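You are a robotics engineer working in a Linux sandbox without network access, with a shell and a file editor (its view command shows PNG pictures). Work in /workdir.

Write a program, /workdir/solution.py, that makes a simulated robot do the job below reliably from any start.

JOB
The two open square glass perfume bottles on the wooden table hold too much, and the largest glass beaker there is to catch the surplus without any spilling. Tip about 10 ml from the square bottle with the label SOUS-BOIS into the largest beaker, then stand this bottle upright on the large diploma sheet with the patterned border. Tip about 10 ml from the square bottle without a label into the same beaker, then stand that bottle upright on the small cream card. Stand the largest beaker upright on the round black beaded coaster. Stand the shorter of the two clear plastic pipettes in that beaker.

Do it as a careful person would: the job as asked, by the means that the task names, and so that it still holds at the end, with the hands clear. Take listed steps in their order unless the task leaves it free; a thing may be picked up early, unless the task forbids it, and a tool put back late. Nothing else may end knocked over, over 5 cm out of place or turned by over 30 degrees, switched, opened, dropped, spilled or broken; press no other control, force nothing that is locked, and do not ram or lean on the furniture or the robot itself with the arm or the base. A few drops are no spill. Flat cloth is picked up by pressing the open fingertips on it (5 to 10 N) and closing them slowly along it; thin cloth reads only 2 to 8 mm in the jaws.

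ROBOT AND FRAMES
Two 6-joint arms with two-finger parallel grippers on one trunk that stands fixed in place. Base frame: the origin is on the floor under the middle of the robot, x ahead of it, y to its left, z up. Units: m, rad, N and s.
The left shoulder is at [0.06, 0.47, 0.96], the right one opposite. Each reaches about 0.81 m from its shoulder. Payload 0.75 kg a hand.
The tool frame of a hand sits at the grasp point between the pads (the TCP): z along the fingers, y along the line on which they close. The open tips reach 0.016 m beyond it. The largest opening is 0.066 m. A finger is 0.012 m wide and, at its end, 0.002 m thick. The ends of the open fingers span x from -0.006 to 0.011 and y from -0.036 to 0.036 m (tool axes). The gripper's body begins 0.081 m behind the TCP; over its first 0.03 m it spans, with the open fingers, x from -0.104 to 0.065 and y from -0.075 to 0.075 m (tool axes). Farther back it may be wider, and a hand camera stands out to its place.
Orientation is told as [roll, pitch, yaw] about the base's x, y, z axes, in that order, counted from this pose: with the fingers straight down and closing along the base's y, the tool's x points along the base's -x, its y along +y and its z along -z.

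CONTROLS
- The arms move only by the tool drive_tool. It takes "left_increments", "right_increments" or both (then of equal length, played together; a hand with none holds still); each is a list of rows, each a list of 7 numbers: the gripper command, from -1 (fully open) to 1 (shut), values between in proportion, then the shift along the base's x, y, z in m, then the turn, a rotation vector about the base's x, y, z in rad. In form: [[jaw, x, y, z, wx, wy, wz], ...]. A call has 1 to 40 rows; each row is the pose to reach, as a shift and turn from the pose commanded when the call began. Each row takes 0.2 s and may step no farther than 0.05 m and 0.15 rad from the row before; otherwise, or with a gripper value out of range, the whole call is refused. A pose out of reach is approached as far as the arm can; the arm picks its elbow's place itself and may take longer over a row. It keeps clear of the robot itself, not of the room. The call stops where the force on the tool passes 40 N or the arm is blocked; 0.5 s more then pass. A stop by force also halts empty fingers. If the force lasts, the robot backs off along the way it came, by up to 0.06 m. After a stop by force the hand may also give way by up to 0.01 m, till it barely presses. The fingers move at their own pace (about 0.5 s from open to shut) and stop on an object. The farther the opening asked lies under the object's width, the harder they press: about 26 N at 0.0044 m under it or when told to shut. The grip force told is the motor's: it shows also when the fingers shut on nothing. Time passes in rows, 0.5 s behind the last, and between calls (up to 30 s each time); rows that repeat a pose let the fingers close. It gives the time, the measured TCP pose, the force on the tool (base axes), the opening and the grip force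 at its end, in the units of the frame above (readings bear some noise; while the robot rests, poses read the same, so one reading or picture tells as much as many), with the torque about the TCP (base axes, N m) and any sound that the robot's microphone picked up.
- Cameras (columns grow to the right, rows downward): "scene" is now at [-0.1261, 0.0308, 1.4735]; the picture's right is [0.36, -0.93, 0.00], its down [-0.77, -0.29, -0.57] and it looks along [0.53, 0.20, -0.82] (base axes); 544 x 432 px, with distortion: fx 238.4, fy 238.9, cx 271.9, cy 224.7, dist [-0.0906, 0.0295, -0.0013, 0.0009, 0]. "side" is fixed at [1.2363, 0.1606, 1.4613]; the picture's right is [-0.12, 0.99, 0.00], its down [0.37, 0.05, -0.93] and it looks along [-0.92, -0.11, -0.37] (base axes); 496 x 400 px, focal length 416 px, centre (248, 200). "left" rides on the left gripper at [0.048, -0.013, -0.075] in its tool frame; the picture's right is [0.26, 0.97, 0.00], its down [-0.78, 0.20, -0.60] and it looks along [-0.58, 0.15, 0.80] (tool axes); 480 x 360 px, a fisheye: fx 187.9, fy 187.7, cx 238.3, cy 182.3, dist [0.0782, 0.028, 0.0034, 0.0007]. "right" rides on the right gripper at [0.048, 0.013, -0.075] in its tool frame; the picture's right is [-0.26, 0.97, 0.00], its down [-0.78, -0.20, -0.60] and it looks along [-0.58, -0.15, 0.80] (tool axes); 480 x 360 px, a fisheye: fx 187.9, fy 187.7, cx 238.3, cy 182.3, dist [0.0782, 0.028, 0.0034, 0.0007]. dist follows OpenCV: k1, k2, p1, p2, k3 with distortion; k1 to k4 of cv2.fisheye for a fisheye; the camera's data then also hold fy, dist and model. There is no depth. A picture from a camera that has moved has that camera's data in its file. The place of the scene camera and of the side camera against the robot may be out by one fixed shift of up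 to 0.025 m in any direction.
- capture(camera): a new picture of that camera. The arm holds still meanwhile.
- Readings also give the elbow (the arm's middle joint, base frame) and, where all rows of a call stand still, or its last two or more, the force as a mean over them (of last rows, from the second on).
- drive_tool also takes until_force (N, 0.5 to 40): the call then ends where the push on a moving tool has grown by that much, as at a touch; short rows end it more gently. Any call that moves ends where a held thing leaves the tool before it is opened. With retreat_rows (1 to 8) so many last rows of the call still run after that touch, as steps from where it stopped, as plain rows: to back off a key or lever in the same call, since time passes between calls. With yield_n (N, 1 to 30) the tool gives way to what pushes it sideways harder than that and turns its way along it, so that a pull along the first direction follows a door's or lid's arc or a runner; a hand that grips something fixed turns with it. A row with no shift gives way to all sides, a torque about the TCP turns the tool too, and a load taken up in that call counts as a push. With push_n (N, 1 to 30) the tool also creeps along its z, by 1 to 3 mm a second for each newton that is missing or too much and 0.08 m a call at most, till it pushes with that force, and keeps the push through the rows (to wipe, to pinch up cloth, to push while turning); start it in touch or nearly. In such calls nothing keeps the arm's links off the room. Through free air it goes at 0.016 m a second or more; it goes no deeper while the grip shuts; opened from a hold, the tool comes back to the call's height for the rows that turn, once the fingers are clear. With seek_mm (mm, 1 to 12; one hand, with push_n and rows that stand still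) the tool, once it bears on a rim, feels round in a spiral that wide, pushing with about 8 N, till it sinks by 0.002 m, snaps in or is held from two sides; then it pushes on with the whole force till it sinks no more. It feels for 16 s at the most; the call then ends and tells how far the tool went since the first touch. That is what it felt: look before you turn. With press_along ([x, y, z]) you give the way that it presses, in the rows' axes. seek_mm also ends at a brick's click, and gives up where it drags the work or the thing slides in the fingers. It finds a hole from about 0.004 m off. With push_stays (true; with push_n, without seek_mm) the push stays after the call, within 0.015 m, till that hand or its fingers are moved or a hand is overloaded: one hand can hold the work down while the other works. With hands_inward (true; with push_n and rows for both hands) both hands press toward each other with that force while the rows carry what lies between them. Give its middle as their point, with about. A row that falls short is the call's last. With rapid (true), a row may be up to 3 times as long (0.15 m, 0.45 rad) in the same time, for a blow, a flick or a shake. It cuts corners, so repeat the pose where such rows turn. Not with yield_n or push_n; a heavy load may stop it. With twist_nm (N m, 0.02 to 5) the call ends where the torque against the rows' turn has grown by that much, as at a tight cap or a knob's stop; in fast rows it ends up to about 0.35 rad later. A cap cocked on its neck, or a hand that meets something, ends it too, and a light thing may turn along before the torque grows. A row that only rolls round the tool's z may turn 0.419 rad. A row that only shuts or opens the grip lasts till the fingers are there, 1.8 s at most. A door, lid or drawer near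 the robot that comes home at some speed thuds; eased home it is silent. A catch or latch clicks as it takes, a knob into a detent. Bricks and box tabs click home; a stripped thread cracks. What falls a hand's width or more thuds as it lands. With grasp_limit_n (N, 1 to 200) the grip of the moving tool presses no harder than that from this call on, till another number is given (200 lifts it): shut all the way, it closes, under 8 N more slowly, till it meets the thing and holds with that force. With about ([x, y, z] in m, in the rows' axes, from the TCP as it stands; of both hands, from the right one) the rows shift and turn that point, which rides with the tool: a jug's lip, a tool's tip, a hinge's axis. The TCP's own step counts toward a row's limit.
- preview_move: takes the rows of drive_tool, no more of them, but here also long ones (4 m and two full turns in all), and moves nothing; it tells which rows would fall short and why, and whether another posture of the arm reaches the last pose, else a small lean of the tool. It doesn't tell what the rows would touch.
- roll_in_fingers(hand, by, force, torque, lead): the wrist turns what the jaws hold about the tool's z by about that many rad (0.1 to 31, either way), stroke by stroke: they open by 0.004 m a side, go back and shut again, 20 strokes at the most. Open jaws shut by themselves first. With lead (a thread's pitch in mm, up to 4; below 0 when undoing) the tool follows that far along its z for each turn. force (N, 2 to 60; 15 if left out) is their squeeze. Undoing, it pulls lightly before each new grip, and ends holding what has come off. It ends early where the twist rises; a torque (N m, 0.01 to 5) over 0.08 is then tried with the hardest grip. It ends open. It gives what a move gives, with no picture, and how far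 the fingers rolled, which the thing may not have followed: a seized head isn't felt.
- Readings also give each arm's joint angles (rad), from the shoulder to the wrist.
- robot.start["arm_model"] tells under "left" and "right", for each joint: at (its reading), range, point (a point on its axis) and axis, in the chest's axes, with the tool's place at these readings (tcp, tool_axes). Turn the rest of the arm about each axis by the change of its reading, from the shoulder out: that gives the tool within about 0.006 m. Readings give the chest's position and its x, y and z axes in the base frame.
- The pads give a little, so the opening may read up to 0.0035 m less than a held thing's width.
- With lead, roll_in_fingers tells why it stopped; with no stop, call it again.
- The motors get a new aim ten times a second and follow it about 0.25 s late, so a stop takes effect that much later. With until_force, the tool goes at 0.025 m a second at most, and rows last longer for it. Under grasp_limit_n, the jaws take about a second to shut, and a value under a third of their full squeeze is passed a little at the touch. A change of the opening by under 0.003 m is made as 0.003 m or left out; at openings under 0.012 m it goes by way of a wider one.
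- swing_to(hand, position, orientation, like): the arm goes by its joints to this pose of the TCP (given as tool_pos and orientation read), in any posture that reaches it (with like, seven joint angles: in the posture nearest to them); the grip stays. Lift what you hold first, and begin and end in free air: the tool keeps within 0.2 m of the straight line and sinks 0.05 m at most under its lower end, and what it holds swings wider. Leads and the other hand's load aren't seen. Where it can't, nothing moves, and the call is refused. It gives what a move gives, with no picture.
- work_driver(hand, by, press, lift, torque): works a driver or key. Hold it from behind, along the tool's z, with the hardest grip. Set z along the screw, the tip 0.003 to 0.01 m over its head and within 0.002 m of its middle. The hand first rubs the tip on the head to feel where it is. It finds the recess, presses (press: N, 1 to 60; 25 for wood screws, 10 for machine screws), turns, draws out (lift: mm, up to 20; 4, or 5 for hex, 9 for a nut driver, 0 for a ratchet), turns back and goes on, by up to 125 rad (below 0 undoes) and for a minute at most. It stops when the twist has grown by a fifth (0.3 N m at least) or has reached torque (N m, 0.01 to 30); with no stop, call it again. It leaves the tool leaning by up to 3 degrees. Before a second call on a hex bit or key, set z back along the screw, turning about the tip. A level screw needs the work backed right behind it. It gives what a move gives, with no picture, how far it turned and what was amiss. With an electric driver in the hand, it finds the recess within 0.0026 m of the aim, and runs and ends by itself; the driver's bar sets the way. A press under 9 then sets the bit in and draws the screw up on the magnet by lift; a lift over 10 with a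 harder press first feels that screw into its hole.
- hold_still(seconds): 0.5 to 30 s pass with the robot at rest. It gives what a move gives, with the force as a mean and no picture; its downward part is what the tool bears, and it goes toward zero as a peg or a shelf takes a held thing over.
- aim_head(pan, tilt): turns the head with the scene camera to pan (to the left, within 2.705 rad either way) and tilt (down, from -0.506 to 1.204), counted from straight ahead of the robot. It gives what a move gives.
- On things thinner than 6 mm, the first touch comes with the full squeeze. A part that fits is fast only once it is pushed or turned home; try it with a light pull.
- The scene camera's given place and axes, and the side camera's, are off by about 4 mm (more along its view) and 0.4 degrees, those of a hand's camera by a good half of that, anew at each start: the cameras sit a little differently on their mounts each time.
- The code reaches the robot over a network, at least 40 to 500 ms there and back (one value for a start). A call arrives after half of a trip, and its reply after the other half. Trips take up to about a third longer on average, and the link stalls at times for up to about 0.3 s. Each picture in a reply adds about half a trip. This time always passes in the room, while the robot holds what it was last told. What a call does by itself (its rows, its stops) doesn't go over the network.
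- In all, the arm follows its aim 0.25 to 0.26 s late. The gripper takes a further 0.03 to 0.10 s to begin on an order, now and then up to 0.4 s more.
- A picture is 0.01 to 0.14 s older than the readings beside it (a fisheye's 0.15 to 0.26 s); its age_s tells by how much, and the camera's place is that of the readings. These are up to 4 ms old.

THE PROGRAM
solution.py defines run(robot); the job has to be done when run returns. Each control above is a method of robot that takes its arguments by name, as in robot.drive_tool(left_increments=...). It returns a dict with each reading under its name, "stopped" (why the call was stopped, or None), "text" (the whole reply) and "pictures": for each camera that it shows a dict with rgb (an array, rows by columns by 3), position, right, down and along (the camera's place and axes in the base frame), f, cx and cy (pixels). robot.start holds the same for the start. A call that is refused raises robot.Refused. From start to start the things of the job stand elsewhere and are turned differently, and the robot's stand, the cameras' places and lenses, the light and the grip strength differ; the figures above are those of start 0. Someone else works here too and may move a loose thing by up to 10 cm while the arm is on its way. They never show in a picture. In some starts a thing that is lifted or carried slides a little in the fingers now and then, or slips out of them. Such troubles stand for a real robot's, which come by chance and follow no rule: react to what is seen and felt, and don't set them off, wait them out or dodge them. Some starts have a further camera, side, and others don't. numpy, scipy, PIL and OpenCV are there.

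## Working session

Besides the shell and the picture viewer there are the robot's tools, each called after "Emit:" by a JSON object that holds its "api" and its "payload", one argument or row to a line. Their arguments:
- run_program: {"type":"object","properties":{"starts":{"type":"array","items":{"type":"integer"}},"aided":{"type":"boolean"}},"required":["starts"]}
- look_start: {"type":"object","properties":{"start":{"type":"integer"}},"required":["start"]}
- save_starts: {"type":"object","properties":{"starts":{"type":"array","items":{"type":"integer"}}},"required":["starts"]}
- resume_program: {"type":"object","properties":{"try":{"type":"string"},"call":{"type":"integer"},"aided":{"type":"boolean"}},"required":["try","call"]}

Start 0 reads:
clock: 0.0
left_tool_pos: [0.3006, 0.47, 1.1581]
left_orientation: [0.002, 0.007, 0.002]
left_ft_force: [-0.3, 0.1, -0.5]
left_torque: [-0.01, 0.02, 0.03]
left_finger_gap: 0.066
left_finger_force: 0.1
left_joint angles: [0.002, -0.335, 0.0, 1.585, -0.002, 1.901, 0.002]
left_elbow: [0.017, 0.4701, 1.263]
right_tool_pos: [0.3001, -0.4701, 1.1585]
right_orientation: [0.0, 0.005, 0.002]
right_ft_force: [-0.3, 0.6, -0.5]
right_torque: [-0.02, 0.0, 0.0]
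right_finger_gap: 0.066
right_finger_force: 0.1
right_joint angles: [0.0, -0.337, 0.0, 1.585, 0.0, 1.901, -0.003]
right_elbow: [0.0169, -0.4702, 1.263]
chest position: [-0.0001, 0.0, 0.96]
chest axes: [[1.0, 0.0, 0.0], [0.0, 1.0, 0.0], [0.0, 0.0, 1.0]]
head pan, tilt: [0.363, 0.967]
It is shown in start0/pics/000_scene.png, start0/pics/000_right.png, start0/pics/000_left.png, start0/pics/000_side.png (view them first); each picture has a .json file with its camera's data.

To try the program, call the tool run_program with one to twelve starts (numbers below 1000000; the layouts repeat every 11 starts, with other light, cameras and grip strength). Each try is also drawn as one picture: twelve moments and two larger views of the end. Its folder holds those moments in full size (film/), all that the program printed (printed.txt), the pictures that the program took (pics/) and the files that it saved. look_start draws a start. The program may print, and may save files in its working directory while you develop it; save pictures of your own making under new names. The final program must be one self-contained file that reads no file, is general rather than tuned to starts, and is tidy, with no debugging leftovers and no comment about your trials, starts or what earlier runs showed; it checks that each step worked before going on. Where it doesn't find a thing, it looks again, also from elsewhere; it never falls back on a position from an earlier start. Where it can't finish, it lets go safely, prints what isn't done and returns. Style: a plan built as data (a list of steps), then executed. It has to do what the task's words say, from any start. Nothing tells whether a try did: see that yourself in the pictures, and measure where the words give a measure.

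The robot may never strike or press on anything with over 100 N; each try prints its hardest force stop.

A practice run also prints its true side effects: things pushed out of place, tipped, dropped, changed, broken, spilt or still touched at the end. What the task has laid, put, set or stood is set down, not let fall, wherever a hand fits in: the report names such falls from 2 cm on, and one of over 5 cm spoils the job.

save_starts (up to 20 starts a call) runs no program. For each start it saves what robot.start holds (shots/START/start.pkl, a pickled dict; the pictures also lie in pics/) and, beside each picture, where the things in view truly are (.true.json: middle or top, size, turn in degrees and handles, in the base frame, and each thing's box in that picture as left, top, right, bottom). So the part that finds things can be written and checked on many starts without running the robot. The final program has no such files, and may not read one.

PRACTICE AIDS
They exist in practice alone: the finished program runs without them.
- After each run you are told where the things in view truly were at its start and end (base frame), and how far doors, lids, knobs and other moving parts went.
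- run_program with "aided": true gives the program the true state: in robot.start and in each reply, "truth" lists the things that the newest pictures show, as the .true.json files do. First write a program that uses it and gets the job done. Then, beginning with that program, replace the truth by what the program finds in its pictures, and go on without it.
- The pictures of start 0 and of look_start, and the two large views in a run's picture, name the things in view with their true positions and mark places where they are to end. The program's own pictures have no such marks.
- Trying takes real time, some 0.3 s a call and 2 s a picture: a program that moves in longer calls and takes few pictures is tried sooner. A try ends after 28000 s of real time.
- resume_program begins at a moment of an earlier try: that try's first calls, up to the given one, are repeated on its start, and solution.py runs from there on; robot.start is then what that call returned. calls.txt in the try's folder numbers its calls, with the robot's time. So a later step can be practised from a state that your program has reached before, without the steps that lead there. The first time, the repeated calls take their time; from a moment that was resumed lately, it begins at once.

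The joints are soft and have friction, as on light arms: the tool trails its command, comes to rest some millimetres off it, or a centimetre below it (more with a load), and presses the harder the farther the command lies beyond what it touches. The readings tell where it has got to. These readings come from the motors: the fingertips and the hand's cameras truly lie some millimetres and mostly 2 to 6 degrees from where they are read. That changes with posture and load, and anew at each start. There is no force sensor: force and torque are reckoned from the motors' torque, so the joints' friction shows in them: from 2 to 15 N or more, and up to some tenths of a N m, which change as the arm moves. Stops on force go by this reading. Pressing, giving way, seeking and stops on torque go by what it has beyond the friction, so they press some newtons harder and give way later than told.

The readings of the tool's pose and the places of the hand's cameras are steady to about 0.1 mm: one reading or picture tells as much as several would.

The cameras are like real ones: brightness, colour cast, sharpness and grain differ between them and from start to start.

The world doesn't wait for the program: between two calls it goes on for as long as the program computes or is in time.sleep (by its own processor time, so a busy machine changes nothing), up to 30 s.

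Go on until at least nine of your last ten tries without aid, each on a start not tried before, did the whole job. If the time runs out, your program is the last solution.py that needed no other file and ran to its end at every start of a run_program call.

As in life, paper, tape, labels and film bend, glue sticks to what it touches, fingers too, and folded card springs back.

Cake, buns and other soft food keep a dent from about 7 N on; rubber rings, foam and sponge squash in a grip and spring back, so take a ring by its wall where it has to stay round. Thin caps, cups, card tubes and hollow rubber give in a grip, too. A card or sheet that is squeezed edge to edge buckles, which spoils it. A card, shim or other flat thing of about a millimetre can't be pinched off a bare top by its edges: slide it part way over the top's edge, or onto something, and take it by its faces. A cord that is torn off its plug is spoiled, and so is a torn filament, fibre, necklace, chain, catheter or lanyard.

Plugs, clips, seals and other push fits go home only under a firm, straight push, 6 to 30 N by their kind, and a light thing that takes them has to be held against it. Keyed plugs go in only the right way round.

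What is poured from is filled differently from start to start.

```bash
cd /workdir; ls -laR . | head -50; cat start0/pics/*.json; nproc; free -g; python3 --version; python3 -c "import cv2, numpy, scipy; print(cv2.__version__, numpy.__version__, scipy.__version__)"; pip list 2>/dev/null
```

```text
.:
total 16
drwxr-xr-x  4 agent agent 4096 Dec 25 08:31 .
drwxr-xr-x 22 root  root  4096 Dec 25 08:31 ..
drwxr-xr-x  2 agent agent 4096 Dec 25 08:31 pics
drwxr-xr-x  3 agent agent 4096 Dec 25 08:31 start0

./pics:
total 8
drwxr-xr-x 2 agent agent 4096 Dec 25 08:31 .
drwxr-xr-x 4 agent agent 4096 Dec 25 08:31 ..

./start0:
total 12
drwxr-xr-x 3 agent agent 4096 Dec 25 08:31 .
drwxr-xr-x 4 agent agent 4096 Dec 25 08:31 ..
drwxr-xr-x 2 agent agent 4096 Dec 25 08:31 pics

./start0/pics:
total 1188
drwxr-xr-x 2 agent agent   4096 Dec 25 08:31 .
drwxr-xr-x 3 agent agent   4096 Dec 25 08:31 ..
-rw-r--r-- 1 agent agent    271 Jan  1  1970 000_left.json
-rw-r--r-- 1 agent agent 254653 Jan  1  1970 000_left.png
-rw-r--r-- 1 agent agent    274 Jan  1  1970 000_right.json
-rw-r--r-- 1 agent agent 259535 Jan  1  1970 000_right.png
-rw-r--r-- 1 agent agent    276 Jan  1  1970 000_scene.json
-rw-r--r-- 1 agent agent 361976 Jan  1  1970 000_scene.png
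-rw-r--r-- 1 agent agent    198 Jan  1  1970 000_side.json
-rw-r--r-- 1 agent agent 306541 Jan  1  1970 000_side.png
{"position": [0.2531, 0.457, 1.2329], "right": [-0.2569, 0.9664, 0.0037], "down": [0.7784, 0.2047, 0.5934], "along": [0.5726, 0.1554, -0.8049], "f": 187.9, "cx": 238.3, "cy": 182.3, "fy": 187.7, "dist": [0.0782, 0.028, 0.0034, 0.0007], "model": "fisheye", "age_s": 0.194}{"position": [0.2541, -0.4585, 1.233], "right": [0.2538, 0.9673, -0.0006], "down": [0.7783, -0.2038, 0.5939], "along": [0.5743, -0.1511, -0.8046], "f": 187.9, "cx": 238.3, "cy": 182.3, "fy": 187.7, "dist": [0.0782, 0.028, 0.0034, 0.0007], "model": "fisheye", "age_s": 0.224}{"position": [-0.1261, 0.0308, 1.4735], "right": [0.3554, -0.9347, 0.0], "down": [-0.7692, -0.2925, -0.5681], "along": [0.531, 0.2019, -0.823], "f": 238.4, "cx": 271.9, "cy": 224.7, "fy": 238.9, "dist": [-0.0906, 0.0295, -0.0013, 0.0009, 0], "model": "radial", "age_s": 0.106}{"position": [1.2363, 0.1606, 1.4613], "right": [-0.1221, 0.9925, 0.0], "down": [0.3689, 0.0454, -0.9283], "along": [-0.9214, -0.1133, -0.3717], "f": 415.7, "cx": 248.0, "cy": 200.0, "age_s": 0.128}2
               total        used        free      shared  buff/cache   available
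Mem:               3           0           3           0           0           3
Swap:              0           0           0
Python 3.13.15
4.12.0 2.3.5 1.16.1
```

View /workdir/start0/pics/000_scene.png

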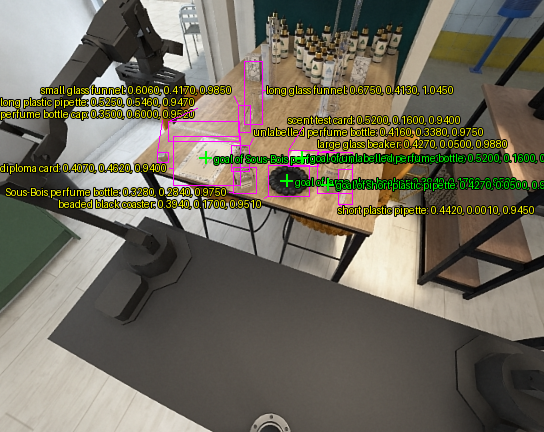

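View /workdir/start0/pics/000_side.png

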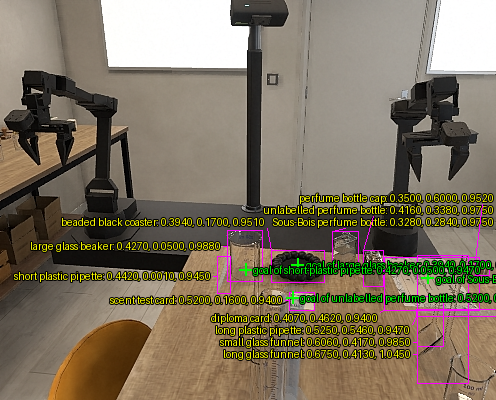

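View /workdir/start0/pics/000_left.png

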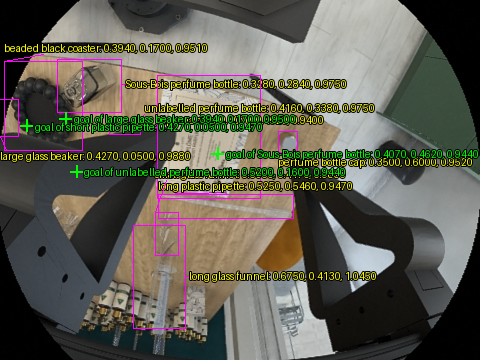

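View /workdir/start0/pics/000_right.png

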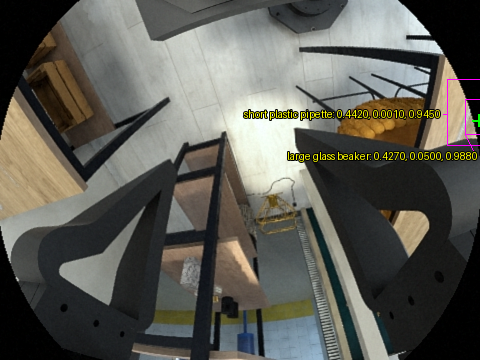

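Emit:
{"api": "save_starts", "payload": {
  "starts": [0,1,2,3,4,5,6,7,8,9,10,11,12,13,14,15,16,17,18,19]
}}

```text
shots/0: start.pkl, pics/000_scene.true.json, pics/000_right.true.json, pics/000_left.true.json, pics/000_side.true.json
shots/1: start.pkl, pics/000_scene.true.json, pics/000_right.true.json, pics/000_left.true.json, pics/000_side.true.json
shots/2: start.pkl, pics/000_scene.true.json, pics/000_right.true.json, pics/000_left.true.json, pics/000_side.true.json
shots/3: start.pkl, pics/000_scene.true.json, pics/000_right.true.json, pics/000_left.true.json, pics/000_side.true.json
shots/4: start.pkl, pics/000_scene.true.json, pics/000_right.true.json, pics/000_left.true.json, pics/000_side.true.json
shots/5: start.pkl, pics/000_scene.true.json, pics/000_right.true.json, pics/000_left.true.json, pics/000_side.true.json
shots/6: start.pkl, pics/000_scene.true.json, pics/000_right.true.json, pics/000_left.true.json, pics/000_side.true.json
shots/7: start.pkl, pics/000_scene.true.json, pics/000_right.true.json, pics/000_left.true.json, pics/000_side.true.json
shots/8: start.pkl, pics/000_scene.true.json, pics/000_right.true.json, pics/000_left.true.json, pics/000_side.true.json
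shots/9: start.pkl, pics/000_scene.true.json, pics/000_right.true.json, pics/000_left.true.json, pics/000_side.true.json
shots/10: start.pkl, pics/000_scene.true.json, pics/000_right.true.json, pics/000_left.true.json, pics/000_side.true.json
shots/11: start.pkl, pics/000_scene.true.json, pics/000_right.true.json, pics/000_left.true.json, pics/000_side.true.json
shots/12: start.pkl, pics/000_scene.true.json, pics/000_right.true.json, pics/000_left.true.json, pics/000_side.true.json
shots/13: start.pkl, pics/000_scene.true.json, pics/000_right.true.json, pics/000_left.true.json, pics/000_side.true.json
shots/14: start.pkl, pics/000_scene.true.json, pics/000_right.true.json, pics/000_left.true.json, pics/000_side.true.json
shots/15: start.pkl, pics/000_scene.true.json, pics/000_right.true.json, pics/000_left.true.json, pics/000_side.true.json
shots/16: start.pkl, pics/000_scene.true.json, pics/000_right.true.json, pics/000_left.true.json, pics/000_side.true.json
shots/17: start.pkl, pics/000_scene.true.json, pics/000_right.true.json, pics/000_left.true.json, pics/000_side.true.json
shots/18: start.pkl, pics/000_scene.true.json, pics/000_right.true.json, pics/000_left.true.json, pics/000_side.true.json
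shots/19: start.pkl, pics/000_scene.true.json, pics/000_right.true.json, pics/000_left.true.json, pics/000_side.true.json
```

```bash
cd /workdir; mkdir -p dev view; cat > dev/common.py <<'EOF'
import pickle, json, glob, os, numpy as np, cv2
def truth(s):
    out={}
    for f in glob.glob(f'/workdir/shots/{s}/pics/*.true.json'):
        for t in json.load(open(f))['things']:
            out[t['name']]=t
    return out
def start(s): return pickle.load(open(f'/workdir/shots/{s}/start.pkl','rb'))
def save(name,rgb,scale=1):
    im=rgb
    if scale!=1: im=cv2.resize(rgb,None,fx=scale,fy=scale,interpolation=cv2.INTER_CUBIC)
    cv2.imwrite('/workdir/view/'+name+'.png',im[...,::-1] if im.ndim==3 else im)
def grid(ims,n):
    h=max(i.shape[0] for i in ims); w=max(i.shape[1] for i in ims)
    rows=(len(ims)+n-1)//n
    out=np.zeros((rows*h,n*w,3),np.uint8)
    for k,i in enumerate(ims):
        if i.ndim==2: i=np.dstack([i]*3)
        out[k//n*h:k//n*h+i.shape[0],k%n*w:k%n*w+i.shape[1]]=i
    return out
EOF
cd dev; python3 -c "
from common import *
for s in range(20):
    d=start(s); t=truth(s)
    print('==',s,d['head pan, tilt'],d['chest position'],d['left_tool_pos'],d['right_tool_pos'],list(d['pictures']),d['pictures']['scene']['position'],d['pictures']['scene']['rgb'].shape,d['pictures']['scene']['f'],d['pictures']['left']['f'],d['pictures']['left']['rgb'].shape,d['pictures']['left'].get('model'))
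    if s<13:
      for n in sorted(t): print('   %-28s'%n,t[n]['centre'],t[n]['size'],t[n]['yaw'],t[n]['tilt'],t[n]['foot_top_z'])
"
```

```text
== 0 [0.363, 0.967] [-0.0001, 0.0, 0.96] [0.3006, 0.47, 1.1581] [0.3001, -0.4701, 1.1585] ['scene', 'right', 'left', 'side'] [-0.1261  0.0308  1.4735] (432, 544, 3) 238.4 187.9 (360, 480, 3) fisheye
   Sous-Bois perfume bottle     [0.328, 0.284, 0.975] [0.058, 0.034, 0.071] -48.0 0 [0.94, 1.011]
   beaded black coaster         [0.394, 0.17, 0.951] [0.125, 0.125, 0.021] -176.0 0 [0.94, 0.961]
   diploma card                 [0.407, 0.462, 0.94] [0.205, 0.147, 0.001] -178.0 0 [0.94, 0.941]
   large glass beaker           [0.427, 0.05, 0.988] [0.072, 0.072, 0.095] -90.0 0 [0.94, 1.035]
   long glass funnel            [0.675, 0.413, 1.045] [0.075, 0.071, 0.21] -90.0 180 [0.94, 1.15]
   long plastic pipette         [0.525, 0.546, 0.947] [0.02, 0.02, 0.299] -177.0 89 [0.93, 0.963]
   perfume bottle cap           [0.35, 0.6, 0.952] [0.028, 0.028, 0.024] -90.0 0 [0.94, 0.964]
   scent test card              [0.52, 0.16, 0.94] [0.09, 0.055, 0.001] -90.0 0 [0.94, 0.941]
   short plastic pipette        [0.442, 0.001, 0.945] [0.013, 0.013, 0.156] -90.0 88 [0.934, 0.956]
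   small glass funnel           [0.606, 0.417, 0.985] [0.048, 0.045, 0.09] -90.0 180 [0.94, 1.03]
   unlabelled perfume bottle    [0.416, 0.338, 0.975] [0.058, 0.034, 0.071] 0.0 0 [0.94, 1.011]
== 1 [0.136, 0.688] [0.0, -0.0001, 0.9601] [0.3001, 0.4708, 1.1583] [0.3005, -0.47, 1.1582] ['scene', 'right', 'left', 'side'] [-0.1023  0.0144  1.5005] (432, 544, 3) 231.0 187.9 (360, 480, 3) fisheye
   Sous-Bois perfume bottle     [0.289, 0.018, 0.975] [0.058, 0.034, 0.071] -41.0 0 [0.94, 1.011]
   beaded black coaster         [0.35, -0.1, 0.951] [0.125, 0.125, 0.021] -90.0 0 [0.94, 0.961]
   diploma card                 [0.357, 0.212, 0.94] [0.205, 0.147, 0.001] -178.0 0 [0.94, 0.941]
   large glass beaker           [0.377, -0.2, 0.988] [0.072, 0.072, 0.095] -90.0 0 [0.94, 1.035]
   long plastic pipette         [0.475, 0.296, 0.947] [0.02, 0.02, 0.299] -177.0 89 [0.93, 0.963]
   perfume bottle cap           [0.3, 0.35, 0.952] [0.028, 0.028, 0.024] -90.0 0 [0.94, 0.964]
   scent test card              [0.47, -0.09, 0.94] [0.09, 0.055, 0.001] -90.0 0 [0.94, 0.941]
   short plastic pipette        [0.392, -0.249, 0.945] [0.013, 0.013, 0.156] -90.0 88 [0.934, 0.956]
   small glass funnel           [0.556, 0.167, 0.985] [0.048, 0.045, 0.09] -90.0 180 [0.94, 1.03]
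   unlabelled perfume bottle    [0.354, 0.098, 0.975] [0.058, 0.034, 0.071] 157.0 0 [0.94, 1.011]
== 2 [-0.014, 0.641] [-0.0001, 0.0001, 0.9602] [0.3003, 0.4697, 1.1579] [0.3004, -0.4696, 1.1584] ['scene', 'right', 'left', 'side'] [-0.0989 -0.0016  1.5056] (432, 544, 3) 249.6 187.9 (360, 480, 3) fisheye
   Sous-Bois perfume bottle     [0.365, -0.097, 0.975] [0.058, 0.034, 0.071] 96.0 0 [0.94, 1.011]
   beaded black coaster         [0.45, -0.25, 0.951] [0.125, 0.125, 0.021] -90.0 0 [0.94, 0.961]
   diploma card                 [0.457, 0.062, 0.94] [0.205, 0.147, 0.001] -178.0 0 [0.94, 0.941]
   large glass beaker           [0.477, -0.35, 0.988] [0.072, 0.072, 0.095] -90.0 0 [0.94, 1.035]
   long plastic pipette         [0.575, 0.146, 0.947] [0.02, 0.02, 0.299] -177.0 89 [0.93, 0.963]
   perfume bottle cap           [0.4, 0.2, 0.952] [0.028, 0.028, 0.024] -90.0 0 [0.94, 0.964]
   scent test card              [0.57, -0.24, 0.94] [0.09, 0.055, 0.001] -90.0 0 [0.94, 0.941]
   unlabelled perfume bottle    [0.465, -0.135, 0.975] [0.058, 0.034, 0.071] -114.0 0 [0.94, 1.011]
== 3 [0.14, 0.681] [0.0002, -0.0, 0.9601] [0.3003, 0.4705, 1.1581] [0.3006, -0.4702, 1.1579] ['scene', 'right', 'left', 'side'] [-0.102   0.0148  1.5012] (432, 544, 3) 243.9 187.9 (360, 480, 3) fisheye
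   Sous-Bois perfume bottle     [0.339, 0.031, 0.975] [0.058, 0.034, 0.071] -178.0 0 [0.94, 1.011]
   beaded black coaster         [0.341, -0.069, 0.951] [0.125, 0.125, 0.021] -85.0 0 [0.94, 0.961]
   diploma card                 [0.357, 0.212, 0.94] [0.205, 0.147, 0.001] -178.0 0 [0.94, 0.941]
   large glass beaker           [0.377, -0.2, 0.988] [0.072, 0.072, 0.095] -90.0 0 [0.94, 1.035]
   long plastic pipette         [0.475, 0.296, 0.947] [0.02, 0.02, 0.299] -177.0 89 [0.93, 0.963]
   perfume bottle cap           [0.3, 0.35, 0.952] [0.028, 0.028, 0.024] -90.0 0 [0.94, 0.964]
   scent test card              [0.47, -0.09, 0.94] [0.09, 0.055, 0.001] -90.0 0 [0.94, 0.941]
   short plastic pipette        [0.392, -0.249, 0.945] [0.013, 0.013, 0.156] -90.0 88 [0.934, 0.956]
   small glass funnel           [0.556, 0.167, 0.985] [0.048, 0.045, 0.09] -90.0 180 [0.94, 1.03]
   unlabelled perfume bottle    [0.45, 0.062, 0.975] [0.058, 0.034, 0.071] 12.0 0 [0.94, 1.011]
== 4 [0.457, 0.846] [-0.0001, -0.0, 0.96] [0.3005, 0.4702, 1.158] [0.3006, -0.4702, 1.1583] ['scene', 'right', 'left', 'side'] [-0.1211  0.0423  1.4846] (432, 544, 3) 293.6 187.9 (360, 480, 3) fisheye
   Sous-Bois perfume bottle     [0.343, 0.347, 0.975] [0.058, 0.034, 0.071] 52.0 0 [0.94, 1.011]
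   beaded black coaster         [0.4, 0.15, 0.951] [0.125, 0.125, 0.021] -90.0 0 [0.94, 0.961]
   diploma card                 [0.407, 0.462, 0.94] [0.205, 0.147, 0.001] -178.0 0 [0.94, 0.941]
   large glass beaker           [0.427, 0.05, 0.988] [0.072, 0.072, 0.095] -90.0 0 [0.94, 1.035]
   long glass funnel            [0.675, 0.413, 1.045] [0.075, 0.071, 0.21] -90.0 180 [0.94, 1.15]
   long plastic pipette         [0.525, 0.546, 0.947] [0.02, 0.02, 0.299] -177.0 89 [0.93, 0.963]
   perfume bottle cap           [0.35, 0.6, 0.952] [0.028, 0.028, 0.024] -90.0 0 [0.94, 0.964]
   scent test card              [0.52, 0.16, 0.94] [0.09, 0.055, 0.001] -90.0 0 [0.94, 0.941]
   short plastic pipette        [0.442, 0.001, 0.945] [0.013, 0.013, 0.156] -90.0 88 [0.934, 0.956]
   small glass funnel           [0.606, 0.417, 0.985] [0.048, 0.045, 0.09] -90.0 180 [0.94, 1.03]
   unlabelled perfume bottle    [0.433, 0.291, 0.975] [0.058, 0.034, 0.071] 123.0 0 [0.94, 1.011]
== 5 [0.215, 0.897] [-0.0, 0.0002, 0.9599] [0.3004, 0.4702, 1.1582] [0.3005, -0.4703, 1.158] ['scene', 'right', 'left', 'side'] [-0.1171  0.0195  1.4798] (432, 544, 3) 283.0 187.9 (360, 480, 3) fisheye
   Sous-Bois perfume bottle     [0.375, 0.266, 0.975] [0.058, 0.034, 0.071] -108.0 0 [0.94, 1.011]
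   beaded black coaster         [0.4, 0.15, 0.951] [0.125, 0.125, 0.021] -90.0 0 [0.94, 0.961]
   diploma card                 [0.407, 0.462, 0.94] [0.205, 0.147, 0.001] -178.0 0 [0.94, 0.941]
   large glass beaker           [0.358, -0.072, 0.988] [0.072, 0.072, 0.095] 3.0 0 [0.94, 1.035]
   long glass funnel            [0.675, 0.413, 1.045] [0.075, 0.071, 0.21] -90.0 180 [0.94, 1.15]
   long plastic pipette         [0.525, 0.546, 0.947] [0.02, 0.02, 0.299] -177.0 89 [0.93, 0.963]
   perfume bottle cap           [0.35, 0.6, 0.952] [0.028, 0.028, 0.024] -90.0 0 [0.94, 0.964]
   scent test card              [0.52, 0.16, 0.94] [0.09, 0.055, 0.001] -90.0 0 [0.94, 0.941]
   short plastic pipette        [0.442, 0.001, 0.945] [0.013, 0.013, 0.156] -90.0 88 [0.934, 0.956]
   small glass funnel           [0.606, 0.417, 0.985] [0.048, 0.045, 0.09] -90.0 180 [0.94, 1.03]
   unlabelled perfume bottle    [0.421, 0.344, 0.975] [0.058, 0.034, 0.071] -73.0 0 [0.94, 1.011]
== 6 [0.035, 0.901] [-0.0, -0.0, 0.9599] [0.3003, 0.4702, 1.1576] [0.3006, -0.4705, 1.1584] ['scene', 'right', 'left', 'side'] [-0.1153  0.0032  1.4794] (432, 544, 3) 298.4 187.9 (360, 480, 3) fisheye
   Sous-Bois perfume bottle     [0.388, -0.036, 0.975] [0.058, 0.034, 0.071] -103.0 0 [0.94, 1.011]
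   beaded black coaster         [0.4, -0.15, 0.951] [0.125, 0.125, 0.021] -90.0 0 [0.94, 0.961]
   diploma card                 [0.407, 0.162, 0.94] [0.205, 0.147, 0.001] -178.0 0 [0.94, 0.941]
   large glass beaker           [0.427, -0.25, 0.988] [0.072, 0.072, 0.095] -90.0 0 [0.94, 1.035]
   long plastic pipette         [0.525, 0.246, 0.947] [0.02, 0.02, 0.299] -177.0 89 [0.93, 0.963]
   perfume bottle cap           [0.35, 0.3, 0.952] [0.028, 0.028, 0.024] -90.0 0 [0.94, 0.964]
   scent test card              [0.52, -0.14, 0.94] [0.09, 0.055, 0.001] -90.0 0 [0.94, 0.941]
   short plastic pipette        [0.442, -0.299, 0.945] [0.013, 0.013, 0.156] -90.0 88 [0.934, 0.956]
   unlabelled perfume bottle    [0.383, 0.047, 0.975] [0.058, 0.034, 0.071] -6.0 0 [0.94, 1.011]
== 7 [-0.073, 0.867] [-0.0001, -0.0001, 0.96] [0.3004, 0.4695, 1.1583] [0.3008, -0.4699, 1.158] ['scene', 'right', 'left', 'side'] [-0.113  -0.0068  1.4825] (432, 544, 3) 312.3 187.9 (360, 480, 3) fisheye
   Sous-Bois perfume bottle     [0.274, 0.01, 0.975] [0.058, 0.034, 0.071] -40.0 0 [0.94, 1.011]
   beaded black coaster         [0.35, -0.1, 0.951] [0.125, 0.125, 0.021] -90.0 0 [0.94, 0.961]
   diploma card                 [0.357, 0.212, 0.94] [0.205, 0.147, 0.001] -178.0 0 [0.94, 0.941]
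   large glass beaker           [0.377, -0.2, 0.988] [0.072, 0.072, 0.095] -90.0 0 [0.94, 1.035]
   long plastic pipette         [0.475, 0.296, 0.947] [0.02, 0.02, 0.299] -177.0 89 [0.93, 0.963]
   perfume bottle cap           [0.3, 0.35, 0.952] [0.028, 0.028, 0.024] -90.0 0 [0.94, 0.964]
   scent test card              [0.47, -0.09, 0.94] [0.09, 0.055, 0.001] -90.0 0 [0.94, 0.941]
   short plastic pipette        [0.392, -0.249, 0.945] [0.013, 0.013, 0.156] -90.0 88 [0.934, 0.956]
   small glass funnel           [0.556, 0.167, 0.985] [0.048, 0.045, 0.09] -90.0 180 [0.94, 1.03]
   unlabelled perfume bottle    [0.366, 0.03, 0.975] [0.058, 0.034, 0.071] -16.0 0 [0.94, 1.011]
== 8 [0.351, 0.784] [-0.0001, -0.0, 0.9599] [0.3002, 0.47, 1.1577] [0.3005, -0.4699, 1.1586] ['scene', 'right', 'left', 'side'] [-0.1131  0.0344  1.4907] (432, 544, 3) 285.4 187.9 (360, 480, 3) fisheye
   Sous-Bois perfume bottle     [0.283, 0.249, 0.975] [0.058, 0.034, 0.071] 30.0 0 [0.94, 1.011]
   beaded black coaster         [0.35, 0.1, 0.951] [0.125, 0.125, 0.021] -90.0 0 [0.94, 0.961]
   diploma card                 [0.357, 0.412, 0.94] [0.205, 0.147, 0.001] -178.0 0 [0.94, 0.941]
   large glass beaker           [0.377, 0.0, 0.988] [0.072, 0.072, 0.095] -90.0 0 [0.94, 1.035]
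   long glass funnel            [0.625, 0.363, 1.045] [0.075, 0.071, 0.21] -90.0 180 [0.94, 1.15]
   long plastic pipette         [0.475, 0.496, 0.947] [0.02, 0.02, 0.299] -177.0 89 [0.93, 0.963]
   perfume bottle cap           [0.3, 0.55, 0.952] [0.028, 0.028, 0.024] -90.0 0 [0.94, 0.964]
   scent test card              [0.47, 0.11, 0.94] [0.09, 0.055, 0.001] -90.0 0 [0.94, 0.941]
   short plastic pipette        [0.392, -0.049, 0.945] [0.013, 0.013, 0.156] -90.0 88 [0.934, 0.956]
   small glass funnel           [0.556, 0.367, 0.985] [0.048, 0.045, 0.09] -90.0 180 [0.94, 1.03]
   unlabelled perfume bottle    [0.364, 0.257, 0.975] [0.058, 0.034, 0.071] 98.0 0 [0.94, 1.011]
== 9 [0.314, 0.967] [-0.0001, 0.0001, 0.96] [0.3005, 0.4703, 1.1579] [0.3001, -0.4697, 1.1582] ['scene', 'right', 'left', 'side'] [-0.1246  0.0267  1.4734] (432, 544, 3) 270.6 187.9 (360, 480, 3) fisheye
   Sous-Bois perfume bottle     [0.302, 0.212, 0.975] [0.058, 0.034, 0.071] 162.0 0 [0.94, 1.011]
   beaded black coaster         [0.35, 0.1, 0.951] [0.125, 0.125, 0.021] -90.0 0 [0.94, 0.961]
   diploma card                 [0.357, 0.412, 0.94] [0.205, 0.147, 0.001] -178.0 0 [0.94, 0.941]
   large glass beaker           [0.377, 0.0, 0.988] [0.072, 0.072, 0.095] -90.0 0 [0.94, 1.035]
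   long glass funnel            [0.625, 0.363, 1.045] [0.075, 0.071, 0.21] -90.0 180 [0.94, 1.15]
   long plastic pipette         [0.475, 0.496, 0.947] [0.02, 0.02, 0.299] -177.0 89 [0.93, 0.963]
   perfume bottle cap           [0.3, 0.55, 0.952] [0.028, 0.028, 0.024] -90.0 0 [0.94, 0.964]
   scent test card              [0.47, 0.11, 0.94] [0.09, 0.055, 0.001] -90.0 0 [0.94, 0.941]
   short plastic pipette        [0.392, -0.049, 0.945] [0.013, 0.013, 0.156] -90.0 88 [0.934, 0.956]
   small glass funnel           [0.556, 0.367, 0.985] [0.048, 0.045, 0.09] -90.0 180 [0.94, 1.03]
   unlabelled perfume bottle    [0.389, 0.248, 0.975] [0.058, 0.034, 0.071] 102.0 0 [0.94, 1.011]
== 10 [0.302, 0.627] [-0.0, -0.0, 0.9599] [0.3004, 0.47, 1.1586] [0.3004, -0.4699, 1.1584] ['scene', 'right', 'left', 'side'] [-0.1032  0.0324  1.507 ] (432, 544, 3) 261.0 187.9 (360, 480, 3) fisheye
   Sous-Bois perfume bottle     [0.284, 0.259, 0.975] [0.058, 0.034, 0.071] -80.0 0 [0.94, 1.011]
   beaded black coaster         [0.35, 0.1, 0.951] [0.125, 0.125, 0.021] -90.0 0 [0.94, 0.961]
   diploma card                 [0.357, 0.412, 0.94] [0.205, 0.147, 0.001] -178.0 0 [0.94, 0.941]
   large glass beaker           [0.377, 0.0, 0.988] [0.072, 0.072, 0.095] -90.0 0 [0.94, 1.035]
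   long glass funnel            [0.625, 0.363, 1.045] [0.075, 0.071, 0.21] -90.0 180 [0.94, 1.15]
   long plastic pipette         [0.475, 0.496, 0.947] [0.02, 0.02, 0.299] -177.0 89 [0.93, 0.963]
   perfume bottle cap           [0.3, 0.55, 0.952] [0.028, 0.028, 0.024] -90.0 0 [0.94, 0.964]
   scent test card              [0.47, 0.11, 0.94] [0.09, 0.055, 0.001] -90.0 0 [0.94, 0.941]
   short plastic pipette        [0.392, -0.049, 0.945] [0.013, 0.013, 0.156] -90.0 88 [0.934, 0.956]
   small glass funnel           [0.556, 0.367, 0.985] [0.048, 0.045, 0.09] -90.0 180 [0.94, 1.03]
   unlabelled perfume bottle    [0.366, 0.218, 0.975] [0.058, 0.034, 0.071] 75.0 0 [0.94, 1.011]
== 11 [0.375, 0.759] [0.0, 0.0001, 0.9601] [0.3005, 0.47, 1.1583] [0.3001, -0.47, 1.1582] ['scene', 'right', 'left', 'side'] [-0.1126  0.0373  1.4931] (432, 544, 3) 242.2 187.9 (360, 480, 3) fisheye
   Sous-Bois perfume bottle     [0.328, 0.284, 0.975] [0.058, 0.034, 0.071] -48.0 0 [0.94, 1.011]
   beaded black coaster         [0.394, 0.17, 0.951] [0.125, 0.125, 0.021] -176.0 0 [0.94, 0.961]
   diploma card                 [0.407, 0.462, 0.94] [0.205, 0.147, 0.001] -178.0 0 [0.94, 0.941]
   large glass beaker           [0.427, 0.05, 0.988] [0.072, 0.072, 0.095] -90.0 0 [0.94, 1.035]
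   long glass funnel            [0.675, 0.413, 1.045] [0.075, 0.071, 0.21] -90.0 180 [0.94, 1.15]
   long plastic pipette         [0.525, 0.546, 0.947] [0.02, 0.02, 0.299] -177.0 89 [0.93, 0.963]
   perfume bottle cap           [0.35, 0.6, 0.952] [0.028, 0.028, 0.024] -90.0 0 [0.94, 0.964]
   scent test card              [0.52, 0.16, 0.94] [0.09, 0.055, 0.001] -90.0 0 [0.94, 0.941]
   short plastic pipette        [0.442, 0.001, 0.945] [0.013, 0.013, 0.156] -90.0 88 [0.934, 0.956]
   small glass funnel           [0.606, 0.417, 0.985] [0.048, 0.045, 0.09] -90.0 180 [0.94, 1.03]
   unlabelled perfume bottle    [0.416, 0.338, 0.975] [0.058, 0.034, 0.071] 0.0 0 [0.94, 1.011]
== 12 [0.037, 0.635] [0.0001, 0.0002, 0.9599] [0.3001, 0.4705, 1.1584] [0.3005, -0.4701, 1.1581] ['scene', 'right', 'left', 'side'] [-0.0987  0.0039  1.5061] (432, 544, 3) 251.6 187.9 (360, 480, 3) fisheye
   Sous-Bois perfume bottle     [0.289, 0.018, 0.975] [0.058, 0.034, 0.071] -41.0 0 [0.94, 1.011]
   beaded black coaster         [0.35, -0.1, 0.951] [0.125, 0.125, 0.021] -90.0 0 [0.94, 0.961]
   diploma card                 [0.357, 0.212, 0.94] [0.205, 0.147, 0.001] -178.0 0 [0.94, 0.941]
   large glass beaker           [0.377, -0.2, 0.988] [0.072, 0.072, 0.095] -90.0 0 [0.94, 1.035]
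   long plastic pipette         [0.475, 0.296, 0.947] [0.02, 0.02, 0.299] -177.0 89 [0.93, 0.963]
   perfume bottle cap           [0.3, 0.35, 0.952] [0.028, 0.028, 0.024] -90.0 0 [0.94, 0.964]
   scent test card              [0.47, -0.09, 0.94] [0.09, 0.055, 0.001] -90.0 0 [0.94, 0.941]
   short plastic pipette        [0.392, -0.249, 0.945] [0.013, 0.013, 0.156] -90.0 88 [0.934, 0.956]
   small glass funnel           [0.556, 0.167, 0.985] [0.048, 0.045, 0.09] -90.0 180 [0.94, 1.03]
   unlabelled perfume bottle    [0.354, 0.098, 0.975] [0.058, 0.034, 0.071] 157.0 0 [0.94, 1.011]
== 13 [-0.291, 0.609] [-0.0, 0.0002, 0.96] [0.3003, 0.4697, 1.1579] [0.3002, -0.4697, 1.1586] ['scene', 'right', 'left', 'side'] [-0.102  -0.0314  1.509 ] (432, 544, 3) 227.2 187.9 (360, 480, 3) fisheye
== 14 [0.157, 0.929] [0.0002, -0.0001, 0.96] [0.3001, 0.4705, 1.1581] [0.3006, -0.4703, 1.1579] ['scene', 'right', 'left', 'side'] [-0.1185  0.014   1.4768] (432, 544, 3) 276.5 187.9 (360, 480, 3) fisheye
== 15 [0.438, 0.71] [0.0, 0.0001, 0.96] [0.3006, 0.4704, 1.1581] [0.3005, -0.4703, 1.1585] ['scene', 'right', 'left', 'side'] [-0.1125  0.0443  1.4981] (432, 544, 3) 310.5 187.9 (360, 480, 3) fisheye
== 16 [0.433, 0.787] [0.0001, -0.0002, 0.9599] [0.3001, 0.4702, 1.1579] [0.3004, -0.4703, 1.158] ['scene', 'right', 'left', 'side'] [-0.1165  0.0419  1.4903] (432, 544, 3) 244.5 187.9 (360, 480, 3) fisheye
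== 17 [0.096, 0.572] [0.0, -0.0, 0.9601] [0.3006, 0.4705, 1.1575] [0.3005, -0.4704, 1.1584] ['scene', 'right', 'left', 'side'] [-0.0963  0.0107  1.513 ] (432, 544, 3) 233.8 187.9 (360, 480, 3) fisheye
== 18 [-0.014, 0.703] [-0.0001, 0.0, 0.9601] [0.3003, 0.4694, 1.1583] [0.3006, -0.4699, 1.1581] ['scene', 'right', 'left', 'side'] [-0.1022 -0.0016  1.4988] (432, 544, 3) 285.3 187.9 (360, 480, 3) fisheye
== 19 [0.492, 0.75] [-0.0001, -0.0001, 0.96] [0.3002, 0.4702, 1.1575] [0.3004, -0.4698, 1.1585] ['scene', 'right', 'left', 'side'] [-0.1171  0.0483  1.494 ] (432, 544, 3) 258.2 187.9 (360, 480, 3) fisheye
```

```bash
cd /workdir/dev; python3 -c "
from common import *
d=start(0)
save('a',d['pictures']['scene']['rgb'][20:230,140:420],5)
save('b',d['pictures']['left']['rgb'],3)
save('c',d['pictures']['side']['rgb'],2.5)
save('g',grid([start(s)['pictures']['scene']['rgb'] for s in range(12)],4))
"
```

```text
(no output)
```

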